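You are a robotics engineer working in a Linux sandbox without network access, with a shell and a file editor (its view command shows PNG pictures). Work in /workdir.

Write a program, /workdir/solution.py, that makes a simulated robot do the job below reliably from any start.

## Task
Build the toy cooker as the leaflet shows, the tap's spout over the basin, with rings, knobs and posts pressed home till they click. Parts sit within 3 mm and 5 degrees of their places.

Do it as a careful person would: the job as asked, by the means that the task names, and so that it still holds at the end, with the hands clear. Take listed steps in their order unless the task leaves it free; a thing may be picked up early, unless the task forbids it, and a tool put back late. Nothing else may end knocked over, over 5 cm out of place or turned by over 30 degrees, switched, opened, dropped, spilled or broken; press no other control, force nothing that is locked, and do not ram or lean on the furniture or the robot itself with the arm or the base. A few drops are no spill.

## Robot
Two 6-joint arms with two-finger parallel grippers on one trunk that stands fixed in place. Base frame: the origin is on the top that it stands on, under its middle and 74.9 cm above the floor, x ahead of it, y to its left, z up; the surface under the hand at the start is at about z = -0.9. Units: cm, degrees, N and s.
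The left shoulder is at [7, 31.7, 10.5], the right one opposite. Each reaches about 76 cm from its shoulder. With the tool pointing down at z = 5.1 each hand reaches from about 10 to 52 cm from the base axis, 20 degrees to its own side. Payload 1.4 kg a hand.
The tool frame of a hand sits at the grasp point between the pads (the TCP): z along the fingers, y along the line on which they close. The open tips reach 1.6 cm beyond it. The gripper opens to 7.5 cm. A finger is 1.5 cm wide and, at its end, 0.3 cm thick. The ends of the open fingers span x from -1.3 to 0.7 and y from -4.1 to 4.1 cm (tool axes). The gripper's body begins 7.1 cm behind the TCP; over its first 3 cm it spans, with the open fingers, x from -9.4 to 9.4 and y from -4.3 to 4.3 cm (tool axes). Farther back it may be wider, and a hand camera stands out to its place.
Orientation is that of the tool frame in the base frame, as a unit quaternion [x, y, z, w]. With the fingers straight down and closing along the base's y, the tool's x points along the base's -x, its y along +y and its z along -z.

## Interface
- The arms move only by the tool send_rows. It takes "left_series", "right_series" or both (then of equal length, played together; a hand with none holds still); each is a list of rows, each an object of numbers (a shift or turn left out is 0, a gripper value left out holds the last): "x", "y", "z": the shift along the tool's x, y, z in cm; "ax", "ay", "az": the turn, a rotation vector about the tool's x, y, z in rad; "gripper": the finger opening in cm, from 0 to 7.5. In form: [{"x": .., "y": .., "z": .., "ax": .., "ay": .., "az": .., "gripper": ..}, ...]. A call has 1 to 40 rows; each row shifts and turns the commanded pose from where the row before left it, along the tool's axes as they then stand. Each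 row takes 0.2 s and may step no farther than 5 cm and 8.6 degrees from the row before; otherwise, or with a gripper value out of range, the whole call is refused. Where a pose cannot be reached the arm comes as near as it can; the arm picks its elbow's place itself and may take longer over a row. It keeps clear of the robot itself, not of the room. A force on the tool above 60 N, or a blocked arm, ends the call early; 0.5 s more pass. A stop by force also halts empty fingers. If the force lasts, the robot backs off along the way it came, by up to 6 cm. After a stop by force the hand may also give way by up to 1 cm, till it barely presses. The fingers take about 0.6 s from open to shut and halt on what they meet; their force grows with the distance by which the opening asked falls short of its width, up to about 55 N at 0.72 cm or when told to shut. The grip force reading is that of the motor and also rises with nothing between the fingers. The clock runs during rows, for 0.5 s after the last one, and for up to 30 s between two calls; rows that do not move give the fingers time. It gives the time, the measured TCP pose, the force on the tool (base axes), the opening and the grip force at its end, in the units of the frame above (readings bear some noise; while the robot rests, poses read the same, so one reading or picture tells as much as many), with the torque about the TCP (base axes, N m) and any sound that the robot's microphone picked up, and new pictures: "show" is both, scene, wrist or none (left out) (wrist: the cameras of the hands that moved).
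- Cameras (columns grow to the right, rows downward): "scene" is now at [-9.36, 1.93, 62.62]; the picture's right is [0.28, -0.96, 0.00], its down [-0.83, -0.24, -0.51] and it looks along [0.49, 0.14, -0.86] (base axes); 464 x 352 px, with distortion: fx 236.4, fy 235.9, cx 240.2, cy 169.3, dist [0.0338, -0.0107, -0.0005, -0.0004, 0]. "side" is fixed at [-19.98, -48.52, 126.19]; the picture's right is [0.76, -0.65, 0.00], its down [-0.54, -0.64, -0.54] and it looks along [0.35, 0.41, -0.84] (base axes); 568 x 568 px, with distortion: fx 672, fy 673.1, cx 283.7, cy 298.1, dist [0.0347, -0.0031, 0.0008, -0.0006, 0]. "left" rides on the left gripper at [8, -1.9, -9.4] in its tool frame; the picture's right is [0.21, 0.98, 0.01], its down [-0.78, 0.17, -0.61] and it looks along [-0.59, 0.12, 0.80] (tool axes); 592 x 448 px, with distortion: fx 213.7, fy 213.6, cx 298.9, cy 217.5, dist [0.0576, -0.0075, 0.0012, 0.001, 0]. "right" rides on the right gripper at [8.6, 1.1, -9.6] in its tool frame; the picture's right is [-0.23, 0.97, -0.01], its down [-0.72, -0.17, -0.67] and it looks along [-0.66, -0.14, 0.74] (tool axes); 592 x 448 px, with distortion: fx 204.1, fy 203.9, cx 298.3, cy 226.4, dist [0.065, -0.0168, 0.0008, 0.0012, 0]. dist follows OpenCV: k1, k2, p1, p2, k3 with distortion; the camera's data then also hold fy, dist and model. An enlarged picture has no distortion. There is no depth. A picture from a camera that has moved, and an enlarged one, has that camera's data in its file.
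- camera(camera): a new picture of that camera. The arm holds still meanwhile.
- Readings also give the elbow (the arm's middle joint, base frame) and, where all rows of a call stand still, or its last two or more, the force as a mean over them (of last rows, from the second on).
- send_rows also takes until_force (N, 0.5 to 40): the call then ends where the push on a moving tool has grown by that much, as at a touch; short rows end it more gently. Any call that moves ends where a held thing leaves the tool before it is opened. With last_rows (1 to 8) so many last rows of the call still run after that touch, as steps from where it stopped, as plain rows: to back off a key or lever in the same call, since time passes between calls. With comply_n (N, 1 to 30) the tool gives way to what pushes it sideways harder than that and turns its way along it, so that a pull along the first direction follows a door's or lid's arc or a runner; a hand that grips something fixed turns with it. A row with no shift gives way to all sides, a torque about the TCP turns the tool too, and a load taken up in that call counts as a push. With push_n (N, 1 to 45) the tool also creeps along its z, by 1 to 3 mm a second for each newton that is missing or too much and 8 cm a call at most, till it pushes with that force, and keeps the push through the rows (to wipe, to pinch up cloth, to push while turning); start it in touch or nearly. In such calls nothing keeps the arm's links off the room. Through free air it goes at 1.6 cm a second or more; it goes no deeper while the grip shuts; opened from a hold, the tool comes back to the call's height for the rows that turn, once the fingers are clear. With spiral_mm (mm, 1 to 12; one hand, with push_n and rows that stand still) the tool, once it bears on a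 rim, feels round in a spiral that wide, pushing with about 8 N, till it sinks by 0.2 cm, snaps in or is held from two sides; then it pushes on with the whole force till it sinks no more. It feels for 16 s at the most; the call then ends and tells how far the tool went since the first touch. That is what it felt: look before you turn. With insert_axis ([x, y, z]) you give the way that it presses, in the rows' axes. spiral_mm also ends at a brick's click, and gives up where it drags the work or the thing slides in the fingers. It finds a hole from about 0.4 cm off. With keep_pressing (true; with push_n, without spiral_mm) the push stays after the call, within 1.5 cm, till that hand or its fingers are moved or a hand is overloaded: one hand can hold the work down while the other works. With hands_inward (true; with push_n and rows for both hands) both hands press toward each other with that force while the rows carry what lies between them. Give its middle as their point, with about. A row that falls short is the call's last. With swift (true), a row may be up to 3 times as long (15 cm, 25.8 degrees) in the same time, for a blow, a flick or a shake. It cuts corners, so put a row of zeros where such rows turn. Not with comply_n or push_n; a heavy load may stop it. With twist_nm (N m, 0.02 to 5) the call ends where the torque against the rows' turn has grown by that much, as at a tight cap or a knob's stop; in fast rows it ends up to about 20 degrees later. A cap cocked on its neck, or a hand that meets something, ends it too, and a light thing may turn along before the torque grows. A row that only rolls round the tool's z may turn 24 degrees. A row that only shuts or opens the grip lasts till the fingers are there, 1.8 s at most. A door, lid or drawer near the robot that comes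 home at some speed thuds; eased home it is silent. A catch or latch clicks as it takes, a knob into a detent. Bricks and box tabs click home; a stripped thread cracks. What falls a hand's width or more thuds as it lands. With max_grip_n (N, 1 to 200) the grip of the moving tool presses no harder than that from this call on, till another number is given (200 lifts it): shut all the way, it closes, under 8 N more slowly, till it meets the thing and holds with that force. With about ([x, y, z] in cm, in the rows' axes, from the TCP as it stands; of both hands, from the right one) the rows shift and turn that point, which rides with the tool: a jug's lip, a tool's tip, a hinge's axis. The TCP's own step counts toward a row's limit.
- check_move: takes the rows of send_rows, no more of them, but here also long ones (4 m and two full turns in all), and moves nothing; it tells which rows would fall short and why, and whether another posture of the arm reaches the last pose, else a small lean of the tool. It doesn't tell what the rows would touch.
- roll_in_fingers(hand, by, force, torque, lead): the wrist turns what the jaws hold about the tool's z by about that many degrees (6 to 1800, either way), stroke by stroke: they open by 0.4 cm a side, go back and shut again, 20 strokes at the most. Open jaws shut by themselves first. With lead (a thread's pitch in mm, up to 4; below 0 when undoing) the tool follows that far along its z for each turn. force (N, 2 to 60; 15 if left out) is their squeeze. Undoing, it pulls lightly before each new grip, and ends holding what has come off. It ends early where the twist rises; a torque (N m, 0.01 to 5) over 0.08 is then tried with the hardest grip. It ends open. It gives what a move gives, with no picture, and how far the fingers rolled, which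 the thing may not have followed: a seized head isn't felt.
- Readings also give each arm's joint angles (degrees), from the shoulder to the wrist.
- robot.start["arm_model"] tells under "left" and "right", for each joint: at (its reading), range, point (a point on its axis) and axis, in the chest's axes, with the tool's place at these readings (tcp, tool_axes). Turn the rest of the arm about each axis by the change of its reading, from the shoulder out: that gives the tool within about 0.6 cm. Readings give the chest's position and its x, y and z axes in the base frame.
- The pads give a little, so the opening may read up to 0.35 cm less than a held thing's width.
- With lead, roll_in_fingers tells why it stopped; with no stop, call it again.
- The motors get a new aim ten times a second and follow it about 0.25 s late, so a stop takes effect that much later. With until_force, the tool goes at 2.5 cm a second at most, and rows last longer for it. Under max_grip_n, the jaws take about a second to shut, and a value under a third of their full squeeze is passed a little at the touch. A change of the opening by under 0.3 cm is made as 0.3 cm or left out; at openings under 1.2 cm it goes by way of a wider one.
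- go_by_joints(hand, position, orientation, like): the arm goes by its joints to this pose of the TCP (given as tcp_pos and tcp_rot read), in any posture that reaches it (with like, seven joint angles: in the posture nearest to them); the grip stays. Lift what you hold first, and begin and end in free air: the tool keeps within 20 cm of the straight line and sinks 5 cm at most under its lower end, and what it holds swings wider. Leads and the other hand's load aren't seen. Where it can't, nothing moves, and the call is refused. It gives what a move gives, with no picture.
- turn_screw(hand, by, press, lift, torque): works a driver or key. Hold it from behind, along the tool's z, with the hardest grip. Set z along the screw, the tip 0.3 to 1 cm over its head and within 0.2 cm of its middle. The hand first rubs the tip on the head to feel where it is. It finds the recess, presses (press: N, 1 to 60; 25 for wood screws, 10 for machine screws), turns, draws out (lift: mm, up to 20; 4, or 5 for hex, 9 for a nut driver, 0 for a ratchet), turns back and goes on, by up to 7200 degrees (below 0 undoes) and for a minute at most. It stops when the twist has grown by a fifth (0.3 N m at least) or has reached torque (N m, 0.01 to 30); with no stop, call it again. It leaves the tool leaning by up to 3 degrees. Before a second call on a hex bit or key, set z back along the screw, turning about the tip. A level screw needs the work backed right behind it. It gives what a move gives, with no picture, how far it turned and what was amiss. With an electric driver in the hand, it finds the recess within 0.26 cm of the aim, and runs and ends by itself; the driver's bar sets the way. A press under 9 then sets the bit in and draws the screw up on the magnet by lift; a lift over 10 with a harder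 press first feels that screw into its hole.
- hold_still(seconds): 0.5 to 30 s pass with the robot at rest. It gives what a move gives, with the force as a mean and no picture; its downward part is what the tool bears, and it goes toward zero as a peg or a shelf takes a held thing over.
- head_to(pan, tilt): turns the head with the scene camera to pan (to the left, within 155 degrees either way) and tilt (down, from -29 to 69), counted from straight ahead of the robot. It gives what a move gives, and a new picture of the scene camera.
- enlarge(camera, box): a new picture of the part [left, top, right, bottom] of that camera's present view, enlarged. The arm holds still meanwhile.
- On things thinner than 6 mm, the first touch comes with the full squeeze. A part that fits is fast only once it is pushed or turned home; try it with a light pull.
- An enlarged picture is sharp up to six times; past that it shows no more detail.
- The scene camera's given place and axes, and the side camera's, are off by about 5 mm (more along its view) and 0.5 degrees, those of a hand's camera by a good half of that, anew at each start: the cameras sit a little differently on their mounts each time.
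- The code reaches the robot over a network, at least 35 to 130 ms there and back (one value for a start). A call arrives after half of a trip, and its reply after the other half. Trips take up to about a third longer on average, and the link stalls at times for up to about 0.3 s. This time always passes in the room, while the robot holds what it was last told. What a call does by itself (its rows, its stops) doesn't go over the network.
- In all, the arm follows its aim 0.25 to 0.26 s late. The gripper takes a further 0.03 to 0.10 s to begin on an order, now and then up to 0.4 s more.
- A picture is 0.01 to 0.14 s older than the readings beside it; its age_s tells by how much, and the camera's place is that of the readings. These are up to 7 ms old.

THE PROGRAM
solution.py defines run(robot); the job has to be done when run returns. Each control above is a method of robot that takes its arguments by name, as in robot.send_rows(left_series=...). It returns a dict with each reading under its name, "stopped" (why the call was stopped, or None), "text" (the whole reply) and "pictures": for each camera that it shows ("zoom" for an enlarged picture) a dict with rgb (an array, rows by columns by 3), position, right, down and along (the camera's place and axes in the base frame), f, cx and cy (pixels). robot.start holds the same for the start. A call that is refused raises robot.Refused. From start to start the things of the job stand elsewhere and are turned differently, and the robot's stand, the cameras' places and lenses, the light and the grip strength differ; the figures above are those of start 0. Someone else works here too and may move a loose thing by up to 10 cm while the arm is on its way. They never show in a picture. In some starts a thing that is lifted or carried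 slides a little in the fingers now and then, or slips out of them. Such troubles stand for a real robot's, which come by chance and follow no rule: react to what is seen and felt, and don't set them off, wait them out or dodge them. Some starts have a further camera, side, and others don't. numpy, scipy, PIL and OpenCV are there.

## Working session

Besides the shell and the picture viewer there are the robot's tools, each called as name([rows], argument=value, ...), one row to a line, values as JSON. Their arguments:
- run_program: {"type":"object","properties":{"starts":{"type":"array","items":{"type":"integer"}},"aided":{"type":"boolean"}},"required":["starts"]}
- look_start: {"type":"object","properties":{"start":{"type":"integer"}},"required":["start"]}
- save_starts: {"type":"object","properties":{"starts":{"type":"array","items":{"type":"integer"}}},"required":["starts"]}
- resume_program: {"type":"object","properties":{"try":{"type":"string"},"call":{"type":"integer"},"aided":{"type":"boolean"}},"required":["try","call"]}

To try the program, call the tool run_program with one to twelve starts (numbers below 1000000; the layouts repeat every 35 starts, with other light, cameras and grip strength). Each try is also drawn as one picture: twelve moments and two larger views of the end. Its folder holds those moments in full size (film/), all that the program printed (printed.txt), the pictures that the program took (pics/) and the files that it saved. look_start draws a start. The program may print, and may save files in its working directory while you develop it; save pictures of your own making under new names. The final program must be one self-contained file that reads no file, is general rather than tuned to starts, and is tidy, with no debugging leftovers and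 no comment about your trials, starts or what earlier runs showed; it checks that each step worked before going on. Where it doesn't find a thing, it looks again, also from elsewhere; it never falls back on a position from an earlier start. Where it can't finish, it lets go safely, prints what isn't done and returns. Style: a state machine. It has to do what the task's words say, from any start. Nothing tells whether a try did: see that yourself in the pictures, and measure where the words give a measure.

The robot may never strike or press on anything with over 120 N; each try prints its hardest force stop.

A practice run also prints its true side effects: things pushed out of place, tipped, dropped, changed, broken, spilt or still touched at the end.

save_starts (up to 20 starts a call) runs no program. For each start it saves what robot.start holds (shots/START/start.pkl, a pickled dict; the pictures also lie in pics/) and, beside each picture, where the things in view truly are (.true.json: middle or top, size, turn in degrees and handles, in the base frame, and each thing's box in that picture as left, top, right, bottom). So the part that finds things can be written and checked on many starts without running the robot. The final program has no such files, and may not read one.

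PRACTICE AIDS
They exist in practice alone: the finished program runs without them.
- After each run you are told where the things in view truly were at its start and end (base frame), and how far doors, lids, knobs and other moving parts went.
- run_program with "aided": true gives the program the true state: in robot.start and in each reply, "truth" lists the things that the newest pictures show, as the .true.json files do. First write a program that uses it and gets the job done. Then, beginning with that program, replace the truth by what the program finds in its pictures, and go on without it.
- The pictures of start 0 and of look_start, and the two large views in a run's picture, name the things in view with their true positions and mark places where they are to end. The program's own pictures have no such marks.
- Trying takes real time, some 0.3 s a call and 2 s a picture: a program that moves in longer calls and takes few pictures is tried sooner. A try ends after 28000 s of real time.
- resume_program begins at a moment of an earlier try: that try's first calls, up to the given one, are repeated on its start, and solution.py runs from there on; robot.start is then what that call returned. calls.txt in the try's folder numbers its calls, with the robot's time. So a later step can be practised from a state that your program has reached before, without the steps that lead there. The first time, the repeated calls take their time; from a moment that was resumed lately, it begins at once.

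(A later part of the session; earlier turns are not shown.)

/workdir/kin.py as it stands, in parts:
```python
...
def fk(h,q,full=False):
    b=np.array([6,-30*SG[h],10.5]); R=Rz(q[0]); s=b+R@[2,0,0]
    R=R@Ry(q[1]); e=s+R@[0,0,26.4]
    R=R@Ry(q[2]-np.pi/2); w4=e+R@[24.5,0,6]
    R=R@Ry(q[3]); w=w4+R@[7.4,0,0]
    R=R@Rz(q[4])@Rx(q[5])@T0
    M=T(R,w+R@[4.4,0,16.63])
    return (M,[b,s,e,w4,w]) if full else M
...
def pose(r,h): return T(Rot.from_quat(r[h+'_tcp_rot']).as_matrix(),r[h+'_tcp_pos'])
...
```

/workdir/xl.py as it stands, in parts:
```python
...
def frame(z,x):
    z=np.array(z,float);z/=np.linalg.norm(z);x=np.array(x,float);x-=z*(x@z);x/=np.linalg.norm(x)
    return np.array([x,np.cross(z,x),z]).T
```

View /workdir/v/a.png

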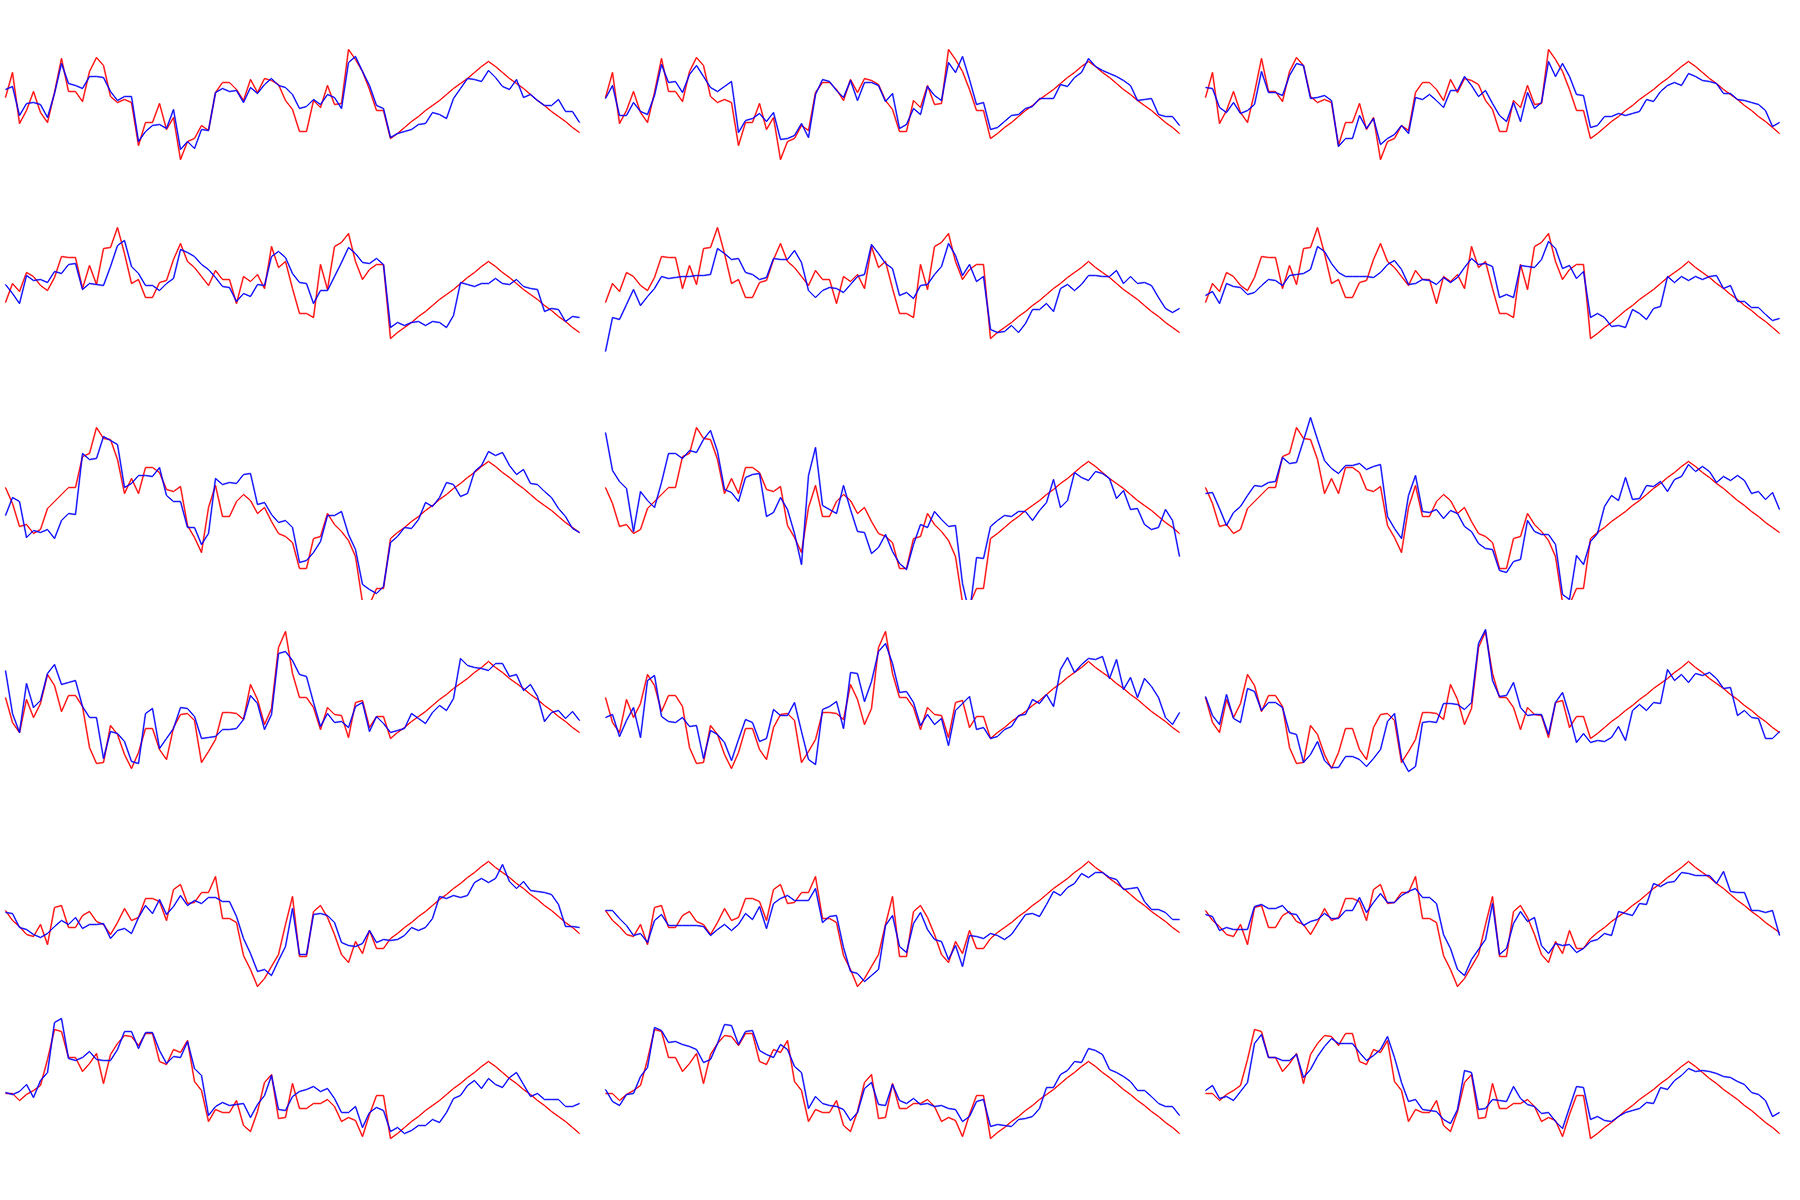

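View /workdir/v/b.png

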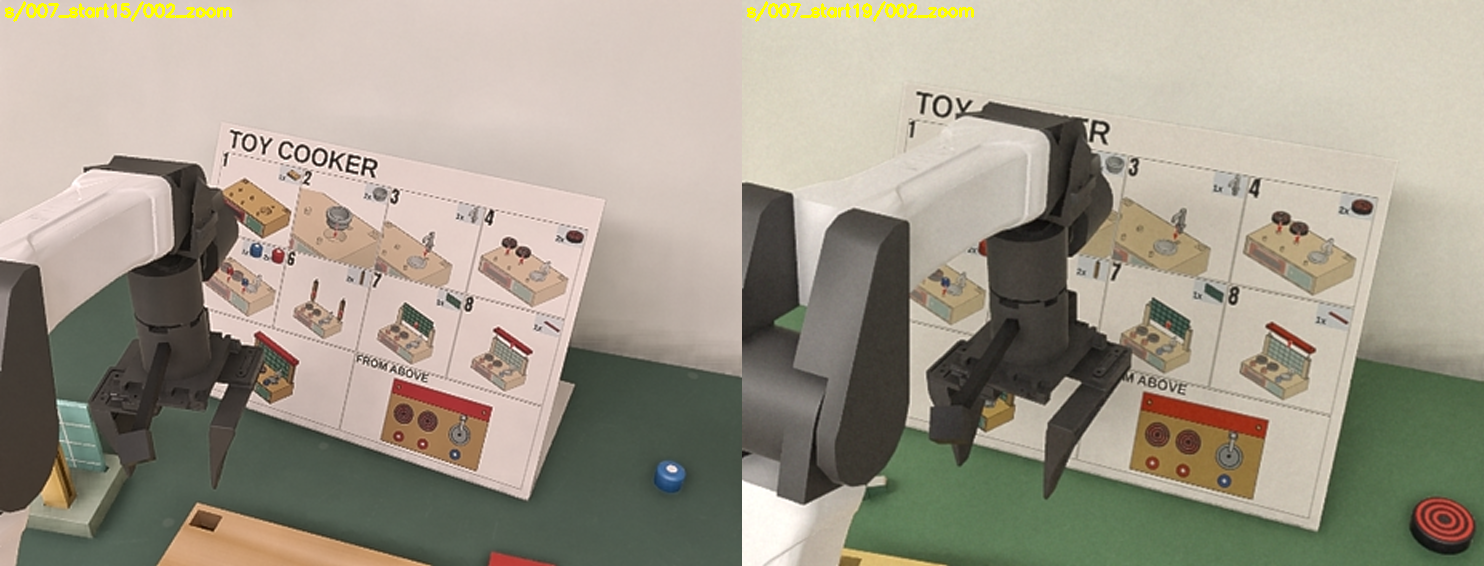

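```bash
cd /workdir
mkdir -p src && cat > src/a_base.py <<'E'
"""Builds the toy cooker of the leaflet with two arms, guided by the head and hand cameras.

Lengths are in cm and angles in radians; a pose is a 4 x 4 matrix in the base frame.
"""
import itertools
from collections import Counter, namedtuple

import cv2
import numpy as np
from scipy import ndimage
from scipy.optimize import least_squares
from scipy.spatial.transform import Rotation

DEG = np.pi / 180
X, Y, Z = 0, 1, 2
RANDOM = np.random.default_rng(0)


class Trouble(Exception):
    """A step did not work out; the state machine decides how to go on."""


# ---------------------------------------------------------------- poses

def twist(v):
    """The poses that shift by v[..., :3] and turn by the rotation vectors v[..., 3:]."""
    v = np.asarray(v, float)
    out = np.zeros(v.shape[:-1] + (4, 4))
    out[..., :3, :3] = Rotation.from_rotvec(v[..., 3:].reshape(-1, 3)).as_matrix().reshape(v.shape[:-1] + (3, 3))
    out[..., :3, 3], out[..., 3, 3] = v[..., :3], 1
    return out


def untwist(pose):
    turns = Rotation.from_matrix(pose[..., :3, :3].reshape(-1, 3, 3)).as_rotvec()
    return np.concatenate([pose[..., :3, 3], turns.reshape(pose.shape[:-2] + (3,))], -1)


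def shift(x=0.0, y=0.0, z=0.0):
    out = np.tile(np.eye(4), np.broadcast(x, y, z).shape + (1, 1))
    out[..., 0, 3], out[..., 1, 3], out[..., 2, 3] = x, y, z
    return out


def turn(axis, angle):
    i, j = (axis + 1) % 3, (axis + 2) % 3
    out = np.tile(np.eye(4), np.shape(angle) + (1, 1))
    out[..., i, i] = out[..., j, j] = np.cos(angle)
    out[..., j, i] = np.sin(angle)
    out[..., i, j] = -out[..., j, i]
    return out


def inverse(pose):
    out = np.array(pose)
    out[..., :3, :3] = np.swapaxes(pose[..., :3, :3], -1, -2)
    out[..., :3, 3:] = -out[..., :3, :3] @ pose[..., :3, 3:]
    return out


def spin(pose, vectors):
    return vectors @ np.swapaxes(pose[..., :3, :3], -1, -2)


def carry(pose, points):
    return spin(pose, points) + pose[..., None, :3, 3]


def length(v):
    return np.sqrt(np.einsum("...i,...i", v, v))


def unit(v):
    return v / (length(v)[..., None] + 1e-12)


def heading(pose):
    return np.arctan2(pose[..., 1, 0], pose[..., 0, 0])


def gap(a, b):
    """The distance and the angle between two poses."""
    v = untwist(inverse(a) @ b)
    return length(v[..., :3]), length(v[..., 3:])


def blend(a, b, shares):
    """The poses at these shares of the straight way from a to b."""
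    return a @ twist(np.multiply.outer(shares, untwist(inverse(a) @ b)))


def ramp(value, low, high):
    return np.clip((value - low) / (high - low), 0, 1)


def grid(*axes):
    return np.array(list(itertools.product(*axes)), float)


# ---------------------------------------------------------------- the arms' build

ARM_BASES = {"left": (6.0, 30.0, 10.5), "right": (6.0, -30.0, 10.5)}
SHOULDER_OUT, UPPER_ARM, FOREARM, WRIST_LINK = 2.0, 26.4, (24.5, 6.0), 7.4
WRIST_TO_TOOL = turn(Y, np.pi / 2) @ shift(4.4, 0, 16.63)
JOINT_AXES = (Z, Y, Y, Y, Z, X)
JOINT_LOW = np.array([-148, -88, 2, -88, -88, -118]) * DEG
JOINT_HIGH = np.array([148, 118, 175, 88, 88, 118]) * DEG
STIFFNESS = np.array([80.0, 80.0, 80.0, 10.0, 10.0, 10.0])        # N m per radian
STOWED = np.array([0, -60, 100, 20, 0, 0]) * DEG
FINGER_TIP, WIDEST = 1.6, 7.5
POINTING_DOWN = turn(Y, np.pi)


def links(side, q):
    """The frames of the six joints, and that of the tool, at the joint angles q[..., 6]."""
    steps = (shift(*ARM_BASES[side]), shift(SHOULDER_OUT), shift(z=UPPER_ARM) @ turn(Y, -np.pi / 2),
             shift(FOREARM[0], 0, FOREARM[1]), shift(WRIST_LINK), np.eye(4))
    frames = [np.eye(4)]
    for i, (step, axis) in enumerate(zip(steps, JOINT_AXES)):
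        frames.append(frames[-1] @ step @ turn(axis, q[..., i]))
    return frames[1:] + [frames[-1] @ WRIST_TO_TOOL]


def tool_at(side, q):
    return links(side, q)[-1]


def joints_for(side, tool):
    """The joint angles for tool poses; nan where the arm is too short."""
    wrist = tool @ inverse(WRIST_TO_TOOL)
    place = wrist[..., :3, 3] - ARM_BASES[side]
    swing = np.arctan2(place[..., 1], place[..., 0])
    axes = turn(Z, -swing) @ wrist
    pitch = np.arctan2(-axes[..., 2, 0], axes[..., 0, 0])
    out = np.hypot(place[..., 0], place[..., 1]) - SHOULDER_OUT - WRIST_LINK * np.cos(pitch)
    up = place[..., 2] + WRIST_LINK * np.sin(pitch)
    forearm = np.hypot(*FOREARM)
    cosine = (out ** 2 + up ** 2 - UPPER_ARM ** 2 - forearm ** 2) / (2 * UPPER_ARM * forearm)
    bend = np.arccos(np.where(abs(cosine) <= 1, cosine, np.nan))
    shoulder = np.arctan2(out, up) - np.arctan2(forearm * np.sin(bend), UPPER_ARM + forearm * cosine)
    elbow = bend + np.arctan2(FOREARM[1], FOREARM[0])
    nod = (pitch - shoulder - elbow + 1.5 * np.pi) % (2 * np.pi) - np.pi
    return np.stack([swing, shoulder, elbow, nod, np.arcsin(np.clip(axes[..., 1, 0], -1, 1)),
                     np.arctan2(-axes[..., 1, 2], axes[..., 1, 1])], -1)


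def joint_torques(frames, point, force):
    """What a force (N) at a point does about each joint (N m)."""
    return np.stack([(np.cross(point - f[..., :3, 3], force) * f[..., :3, axis]).sum(-1) / 100
                     for f, axis in zip(frames, JOINT_AXES)], -1)


def own_weight(side, q):
    """The torques of the arm's weight about its joints."""
    frames, total = links(side, q), 0
    for link, middle, weight in ((1, (0, 0, 13.2), 11.8), (2, (12.2, 0, 3), 9.8), (3, (3.5, 0, 0), 8.3),
                                 (5, (7, 0, 0), 8.8)):
        point = carry(frames[link], np.array([middle], float))[..., 0, :]
        total = total + joint_torques(frames, point, (0, 0, -weight)) * (np.arange(6) <= link)
    return total


def hand_balls(opening, camera):
    """Balls (x, y, z, radius) in the tool frame that cover the gripper and its camera."""
    balls = []
    for z, back, thick in ((1.45, -0.8, 0.3), (0.8, -1.4, 0.56), (0, -2.2, 0.85), (-1.1, -3.2, 1.25),
                           (-2.4, -4.4, 1.7), (-3.9, -5.9, 2.2), (-5.9, -9.7, 2.5)):
        r = thick / 2
        for x in np.linspace(0.7 - r, back + r, 2 + int(-back / 2.5)):
            balls += [(x, side * (opening / 2 + r), z, r) for side in (-1, 1)]
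    balls += [(x, y, -7.9, 1.7) for x in (-8.4, -5.7, -3, -0.4) for y in (-3.3, -1.1, 1.1, 3.3)]
    balls += [(-4.4, 0, z, 3.6) for z in (-11, -15)]
    balls += [(camera[0] + 0.6, camera[1], camera[2] - 1.1, 2.3)]
    balls += [(x, camera[1] * x / 8, -11.7, 1.3) for x in (0.5, 3, 5.5)]
    return np.array(balls)


LINK_BALLS = {1: np.array([(0, 0, z, 5.0) for z in (9, 15, 21, 26.4)]),
              2: np.array([(0, 0, 6, 5.0)] + [(x, 0, 6, 4.3) for x in (6, 12, 18, 24.5)]),
              3: np.array([(7.4, 0, 0, 4.3), (7.4, 0, 6, 4.5)])}
E
cat > src/b_parts.py <<'E'


# ---------------------------------------------------------------- the parts

BLOCK = dict(long=27.0, wide=17.0, high=6.1, basin=2.44, tap=1.2, post_long=2.46, post_wide=1.86)
BASIN = dict(high=2.6, rim=2.8, inner=2.15, body=2.38, sunk=2.2)
TAP = dict(tenon=1.14, sunk=1.5, collar=1.8, neck=0.6, column=0.7, high=4.9, arm=4.0, out=3.33, pipe=0.4,
           nozzle=2.7, bend=0.7)
RING = dict(high=1.5, radius=2.7, first=0.65, pitch=0.35)
KNOB = dict(high=2.0, radius=1.4, dot=0.5, fillet=0.3)
POST = dict(long=2.4, wide=1.8, shoulder=12.9, high=14.3, pin=0.55, groove=0.75, sunk=2.4)
BOARD = dict(long=22.1, thick=0.6, high=10.4)
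PLANK = dict(long=27.0, wide=4.0, high=1.6, hole=0.62)
REST = dict(long=25.0, wide=9.0, high=2.2, floor=0.6, post_x=8.5, post_y=-2.0, board_y=2.4)

# The leaflet's steps in their order: the kind of part, and its place from the middle of the block's top.
STEPS = (("basin", (7.0, -0.6, -BASIN["sunk"])),
         ("tap", (7.0, 4.0, 0)),
         ("ring", (-8.8, 0.3, 0)), ("ring", (-2.0, 0.3, 0)),
         ("red knob", (-8.8, -6.0, 0)), ("red knob", (-2.0, -6.0, 0)), ("blue knob", (7.0, -6.0, 0)),
         ("post", (-11.8, 6.9, -POST["sunk"])), ("post", (11.8, 6.9, -POST["sunk"])),
         ("board", (0, 6.9, 0)),
         ("plank", (0, 6.9, POST["shoulder"] - POST["sunk"])))


class Kind:
    """What all parts of one kind share: the outline that cameras see, the bulk, and the ways to hold them.

    The methods take the lengths of the nominal toy and store them multiplied by its scale.
    """

    def __init__(self, name, colour, scale, folds=1, entry=0.0, clicks=False):
        self.name, self.colour, self.scale, self.clicks = name, colour, scale, clicks
        self.entry = entry * scale                      # how far the part goes in from the first touch
        self.round = folds > 4
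        self.twins = turn(Z, np.arange(folds) * 2 * np.pi / folds)
        self.marks, self.tubes, self.boxes, self.solids = [], [], [], []
        self.grasps, self.widths, self.costs, self.lies = [], [], [], []

    def line(self, a, b, count):
        a, b = np.array(a) * self.scale, np.array(b) * self.scale
        self.marks += [(a + (b - a) * (i + 1) / (count + 1), unit(b - a)) for i in range(count)]

    def rectangle(self, x, y, z, long, wide, step):
        for k in (-0.5, 0.5):
            self.line((x - long / 2, y + k * wide, z), (x + long / 2, y + k * wide, z), int(long / step))
            self.line((x + k * long, y - wide / 2, z), (x + k * long, y + wide / 2, z), int(wide / step))

    def circle(self, x, y, z, radius, count):
        for a in np.arange(count) * 2 * np.pi / count:
            c, s = np.cos(a), np.sin(a)
            self.marks.append((np.array([x + radius * c, y + radius * s, z]) * self.scale, np.array([-s, c, 0])))

    def tube(self, a, b, radius, count):
        self.tubes.append((np.array(a) * self.scale, np.array(b) * self.scale, radius * self.scale, count))

    def bulk(self, x, y, low, high, long, wide, sides=4):
        """An upright prism, with that many sides, that hides things and must not be run into."""
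        middle, half = np.array([[x, y, (low + high) / 2], [long / 2, wide / 2, (high - low) / 2]]) * self.scale
        self.boxes.append((middle, half))
        self.solids.append(prism(middle, half, sides))

    def cuboid(self, low, high, long, wide, step):
        self.bulk(0, 0, low, high, long, wide)
        for z in (low, high):
            self.rectangle(0, 0, z, long, wide, step)
        for x, y in grid((-long / 2, long / 2), (-wide / 2, wide / 2)):
            self.line((x, y, low), (x, y, high), int((high - low) / step))

    def cylinder(self, low, high, radius, count):
        self.bulk(0, 0, low, high, 2 * radius, 2 * radius, 12)
        self.tube((0, 0, low), (0, 0, high), radius, count)

    def grasp(self, point, swing, tilt, beyond, width, cost):
        """A grasp whose fingertips reach that far beyond the point, tilted about the closing line."""
        self.grasps.append(shift(*np.array(point) * self.scale) @ turn(Z, swing * DEG) @ turn(Y, -tilt * DEG)
                           @ POINTING_DOWN @ shift(z=beyond - FINGER_TIP))
        self.widths.append(width * self.scale)
        self.costs.append(cost)

    def finish(self, *lies):
        """Takes the turns in which the part can lie on a table, the usual one first."""
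        self.points, self.directions = (np.array(v) for v in zip(*self.marks))
        self.grasps, self.widths, self.costs = np.array(self.grasps), np.array(self.widths), np.array(self.costs)
        self.corners = np.vstack([middle + half * grid((-1, 1), (-1, 1), (-1, 1)) for middle, half in self.boxes])
        self.middle = (self.corners.min(0) + self.corners.max(0)) / 2
        self.radius = length(self.corners - self.middle).max()
        for lie in lies:
            corners = carry(lie, self.corners - self.middle)
            self.lies.append(shift(z=-corners[:, 2].min()) @ lie @ shift(*-self.middle))
        balls = []
        for middle, half in self.boxes:
            r = np.clip(half.min(), 0.6, 1.4)
            spans = [np.linspace(-h, h, int(np.ceil(h / r * 0.8)) + 1) for h in np.maximum(half - 0.8 * r, 0)]
            balls += [(*(middle + p), r) for p in grid(*spans)]
        self.balls = np.array(balls)
        return self

    def outline(self, eye):
        """The points and directions of the edges, with the flanks of round bodies as seen from that point."""
        points, directions = [self.points], [self.directions]
        for a, b, radius, count in self.tubes:
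            axis = unit(b - a)
            toward = eye - a - axis * ((eye - a) @ axis)
            near = radius / max(length(toward), radius)
            along = a + np.outer(np.arange(1, count + 1) / (count + 1), b - a) + radius * near * unit(toward)
            aside = radius * np.sqrt(1 - near ** 2) * np.cross(axis, unit(toward))
            points += [along + aside, along - aside]
            directions.append(np.tile(axis, (2 * count, 1)))
        return np.vstack(points), np.vstack(directions)

    def nearest_twin(self, pose, to):
        """Of the poses in which the part looks the same as in this one, the nearest to another."""
        if self.round:
            between = inverse(pose) @ to
            return pose @ turn(Z, np.arctan2(between[1, 0] - between[0, 1], between[0, 0] + between[1, 1]))
        twins = pose @ self.twins
        return twins[gap(twins, to)[1].argmin()]


def prism(middle, half, sides=4):
    """The planes (normal and offset, negative inside) of an upright prism."""
    angles = np.arange(sides) * 2 * np.pi / sides
    normals = np.vstack([np.c_[np.cos(angles), np.sin(angles), 0 * angles], [[0, 0, 1], [0, 0, -1]]])
    reach = length(normals * half) * np.where(normals[:, 2] == 0, 1 if sides == 4 else np.cos(np.pi / sides), 1)
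    return np.c_[normals, -reach - normals @ middle]


UPRIGHT, ON_ITS_SIDE, UPSIDE_DOWN = np.eye(4), turn(Y, np.pi / 2), turn(Y, np.pi)


def make_block(scale):
    d, kind = BLOCK, Kind("block", "wood", scale)
    kind.cuboid(-d["high"], 0, d["long"], d["wide"], 0.8)
    for name, (x, y, _) in STEPS:
        if name == "basin":
            kind.circle(x, y, 0, d["basin"], 32)
        elif name == "tap":
            kind.rectangle(x, y, 0, d["tap"], d["tap"], 0.29)
        elif name == "post":
            kind.rectangle(x, y, 0, d["post_long"], d["post_wide"], 0.35)
        elif name == "ring" or "knob" in name:
            radius, high = (0.7, 0.95) if name == "ring" else (0.5, 1.25)
            kind.circle(x, y, high, radius - 0.15, 8)
            kind.tube((x, y, 0), (x, y, high - 0.15), radius, 3)
            kind.bulk(x, y, 0, high - 0.15, 2 * radius, 2 * radius, 8)
    return kind.finish(UPRIGHT)


def add_round_grasps(kind, low, high, radius):
    for tilt in (0, 8, 16, 24, 32, 40, 46, -10, -20, -30, -36):
        tip = low + (0.3 + 0.7 * abs(np.sin(tilt * DEG))) / kind.scale
        kind.grasp((0, 0, tip), 0, tilt, 0, 2 * radius, (tilt / 25) ** 2)
    for tilt in (55, 70, 90, 110, 125, 135, 150, 180, -45, -55, -70, -90, -110, -125, -135, -150):
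        kind.grasp((0, 0, high / 2), 0, tilt, 0.4, 2 * radius, 4)


def make_basin(scale):
    d, kind = BASIN, Kind("basin", "grey", scale, 24, BASIN["sunk"])
    kind.cylinder(0, d["sunk"], d["body"], 4)
    kind.cylinder(d["sunk"], d["high"], d["rim"], 1)
    for z, radius in ((0, d["body"]), (d["sunk"], d["rim"]), (d["high"], d["rim"]), (d["high"], d["inner"])):
        kind.circle(0, 0, z, radius, 36)
    add_round_grasps(kind, 1.2, d["high"], d["rim"])
    return kind.finish(UPRIGHT, UPSIDE_DOWN)


def make_ring(scale):
    d, kind = RING, Kind("ring", "striped", scale, 24, 0.95, clicks=True)
    kind.cylinder(0, d["high"], d["radius"], 3)
    for z in (0, d["high"]):
        kind.circle(0, 0, z, d["radius"], 32)
    for i in range(6):
        kind.circle(0, 0, d["high"], d["first"] + i * d["pitch"], 8 + 3 * i)
    add_round_grasps(kind, 0, d["high"], d["radius"])
    return kind.finish(UPRIGHT, UPSIDE_DOWN)


def make_knob(scale, colour):
    d, kind = KNOB, Kind(colour + " knob", colour, scale, 24, 1.25, clicks=True)
    kind.cylinder(0, d["high"] - d["fillet"], d["radius"], 5)
    kind.bulk(0, 0, d["high"] - d["fillet"], d["high"], *[2 * (d["radius"] - d["fillet"])] * 2, 8)
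    kind.circle(0, 0, 0, d["radius"], 28)
    kind.circle(0, 0, d["high"] - 0.3 * d["fillet"], d["radius"] - 0.3 * d["fillet"], 24)
    kind.circle(0, 0, d["high"], d["dot"], 16)
    add_round_grasps(kind, 0.1, d["high"], d["radius"])
    return kind.finish(UPRIGHT, ON_ITS_SIDE, UPSIDE_DOWN)


def make_tap(scale):
    """The origin lies under the collar, and the spout points along -y."""
    d, kind = TAP, Kind("tap", "metal", scale, 1, TAP["sunk"])
    kind.cuboid(-d["sunk"], 0, d["tenon"], d["tenon"], 0.28)
    kind.cuboid(0, d["neck"], d["collar"], d["collar"], 0.35)
    kind.cylinder(d["neck"], d["high"], d["column"], 14)
    kind.circle(0, 0, d["high"], d["column"] - 0.05, 14)
    bend = [(0, d["bend"] * (1 - np.sin(a)) - d["out"], d["arm"] - d["bend"] * (1 - np.cos(a)))
            for a in np.arange(0, 91, 30) * DEG]
    pipe = [(0, -d["column"], d["arm"]), *bend, (0, -d["out"], d["nozzle"])]
    for a, b, count in zip(pipe, pipe[1:], (8, 1, 1, 1, 3)):
        kind.tube(a, b, d["pipe"], count)
    kind.circle(0, -d["out"], d["nozzle"], d["pipe"], 8)
    kind.bulk(0, -d["out"] / 2, d["arm"] - 0.3, d["arm"] + 0.3, 0.55, d["out"] - 0.3)
    kind.bulk(0, -d["out"], d["nozzle"], d["arm"] - 0.3, 2 * d["pipe"], 2 * d["pipe"], 8)
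    for swing, tilt, z in grid((0, 180), (44, 48, 52, 56, 60, -44, -48, -52, -56, -60, 90, -90), (1.3, 1.9)):
        lean = abs(np.sin(tilt * DEG))
        beyond = (0.8 * scale - 0.25 - 0.7 * np.sqrt(1 - lean ** 2)) / lean
        kind.grasp((0, 0, z), swing, tilt, beyond, 2 * d["column"], 1.0)
    for swing, tilt in grid((90, -90), (0, 12, 24, 36, -12)):
        kind.grasp((0, 0, 3.2), swing, tilt, 0.8, 2 * d["column"], (tilt / 25) ** 2)
    return kind.finish(turn(Y, 93 * DEG), turn(Y, -93 * DEG))


def make_post(scale):
    d, kind = POST, Kind("post", "wood", scale, 2, POST["sunk"], clicks=True)
    kind.cuboid(0, d["shoulder"], d["long"], d["wide"], 0.55)
    for x, y in grid((-d["long"] / 2, d["long"] / 2), (-d["groove"] / 2, d["groove"] / 2)):
        kind.line((x, y, 0), (x, y, d["shoulder"]), 12)
    kind.cylinder(d["shoulder"], d["high"] - 0.15, d["pin"], 3)
    kind.circle(0, 0, d["high"], d["pin"] - 0.15, 10)
    for swing, tilt, z in grid((0, 90), (0, 10, 20, 30, 40, 48, 56, 66, -20, -35, -45, -55), (11.3, 9.3, 7)):
        kind.grasp((0, 0, z), swing, tilt, 1.3 if abs(tilt) < 42 else 0.4, d["long"] if swing else d["wide"],
                   (tilt / 35) ** 2 + swing / 120 + (0.4 if z > 11 else 0))
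    return kind.finish(turn(X, np.pi / 2), ON_ITS_SIDE)


def make_board(scale):
    d, kind = BOARD, Kind("board", "teal", scale, 2, POST["shoulder"] - POST["sunk"])
    kind.cuboid(0, d["high"], d["long"], d["thick"], 0.55)
    for x, tilt, deep in grid((-7.5, -5, -2.5, 0, 2.5, 5), (20, 27, 34, 41, 48, 55, 62, -25, -35), (1.0, 2.0, 3.0)):
        kind.grasp((x, 0, d["high"] - deep), 0, tilt, 1.2, d["thick"], (tilt / 45) ** 2 + (x / 6) ** 2 + 0.6 / deep)
    return kind.finish(turn(X, np.pi / 2))


def make_plank(scale):
    d, kind = PLANK, Kind("plank", "red", scale, 2, POST["high"] - POST["shoulder"])
    kind.cuboid(0, d["high"], d["long"], d["wide"], 0.5)
    for name, (x, _, _) in STEPS:
        if name == "post":
            kind.circle(x, 0, d["high"], d["hole"], 14)
    for x, tilt in grid((-7, -3.5, 0, 3.5), (0, 10, 17, 24, 31, 38, 45, -15, -25, -34)):
        tip = (0.3 + 0.7 * abs(np.sin(tilt * DEG))) / scale
        kind.grasp((x, 0, tip), 0, tilt, 0, d["wide"], (tilt / 30) ** 2 + (x / 4) ** 2)
    return kind.finish(UPRIGHT)


def make_rest(scale):
    d, kind = REST, Kind("rest", "grey", scale)
    kind.cuboid(0, d["high"], d["long"], d["wide"], 0.7)
    kind.rectangle(0, d["post_y"], d["high"], 1.25, 1.25, 0.3)
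    return kind.finish(UPRIGHT)


def make_kinds(scale):
    kinds = [make(scale) for make in (make_block, make_rest, make_basin, make_tap, make_ring, make_post,
                                      make_board, make_plank)]
    return {kind.name: kind for kind in kinds + [make_knob(scale, "red"), make_knob(scale, "blue")]}
E
cat > lib.py <<'E'
"""dev: load the src modules into one namespace"""
import os,glob,sys,types,pickle,json,time
os.environ['OMP_NUM_THREADS']=os.environ['OPENBLAS_NUM_THREADS']='1'
for _f in sorted(glob.glob('/workdir/src/[a-x]_*.py')): exec(compile(open(_f).read(),_f,'exec'),globals())
np.set_printoptions(precision=2,suppress=True,linewidth=200)
G=globals()
E
python3 -c "
from lib import *
import kin
q=np.array([.3,.4,1.2,1.1,.2,.5]); print(abs(tool_at('left',q)-kin.fk('left',q)).max(), joints_for('right',tool_at('right',q[None])), own_weight('left',q))
K=make_kinds(1.0)
for k,v in K.items(): print(k,len(v.points),len(v.grasps),len(v.balls),v.middle,v.lies[0][:3,3])
print(len(hand_balls(3,(8,1,-9.4))), tool_at('left',STOWED))
"
```

```text
1.4210854715202004e-14 [[0.3 0.4 1.2 1.1 0.2 0.5]] [ 0.    9.45  6.08  0.66 -0.11 -0.  ]
block 380 0 194 [ 0.   0.  -2.5] [0.  0.  6.1]
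rest 216 0 80 [0.  0.  1.1] [0. 0. 0.]
basin 144 27 43 [0.  0.  1.3] [0. 0. 0.]
tap 118 58 29 [ 0.   -1.42  1.7 ] [-1.7   1.42  0.96]
ring 157 27 32 [0.   0.   0.75] [0. 0. 0.]
post 178 72 36 [0.   0.   7.08] [0.   7.08 0.9 ]
board 236 162 128 [0.  0.  5.2] [0.  5.2 0.3]
plank 288 40 84 [0.  0.  0.8] [0. 0. 0.]
red knob 68 27 12 [0. 0. 1.] [0. 0. 0.]
blue knob 68 27 12 [0. 0. 1.] [0. 0. 0.]
64 [[ 0.5   0.    0.87 19.3 ]
 [ 0.    1.    0.   30.  ]
 [-0.87  0.    0.5  54.53]
 [ 0.    0.    0.    1.  ]]
```

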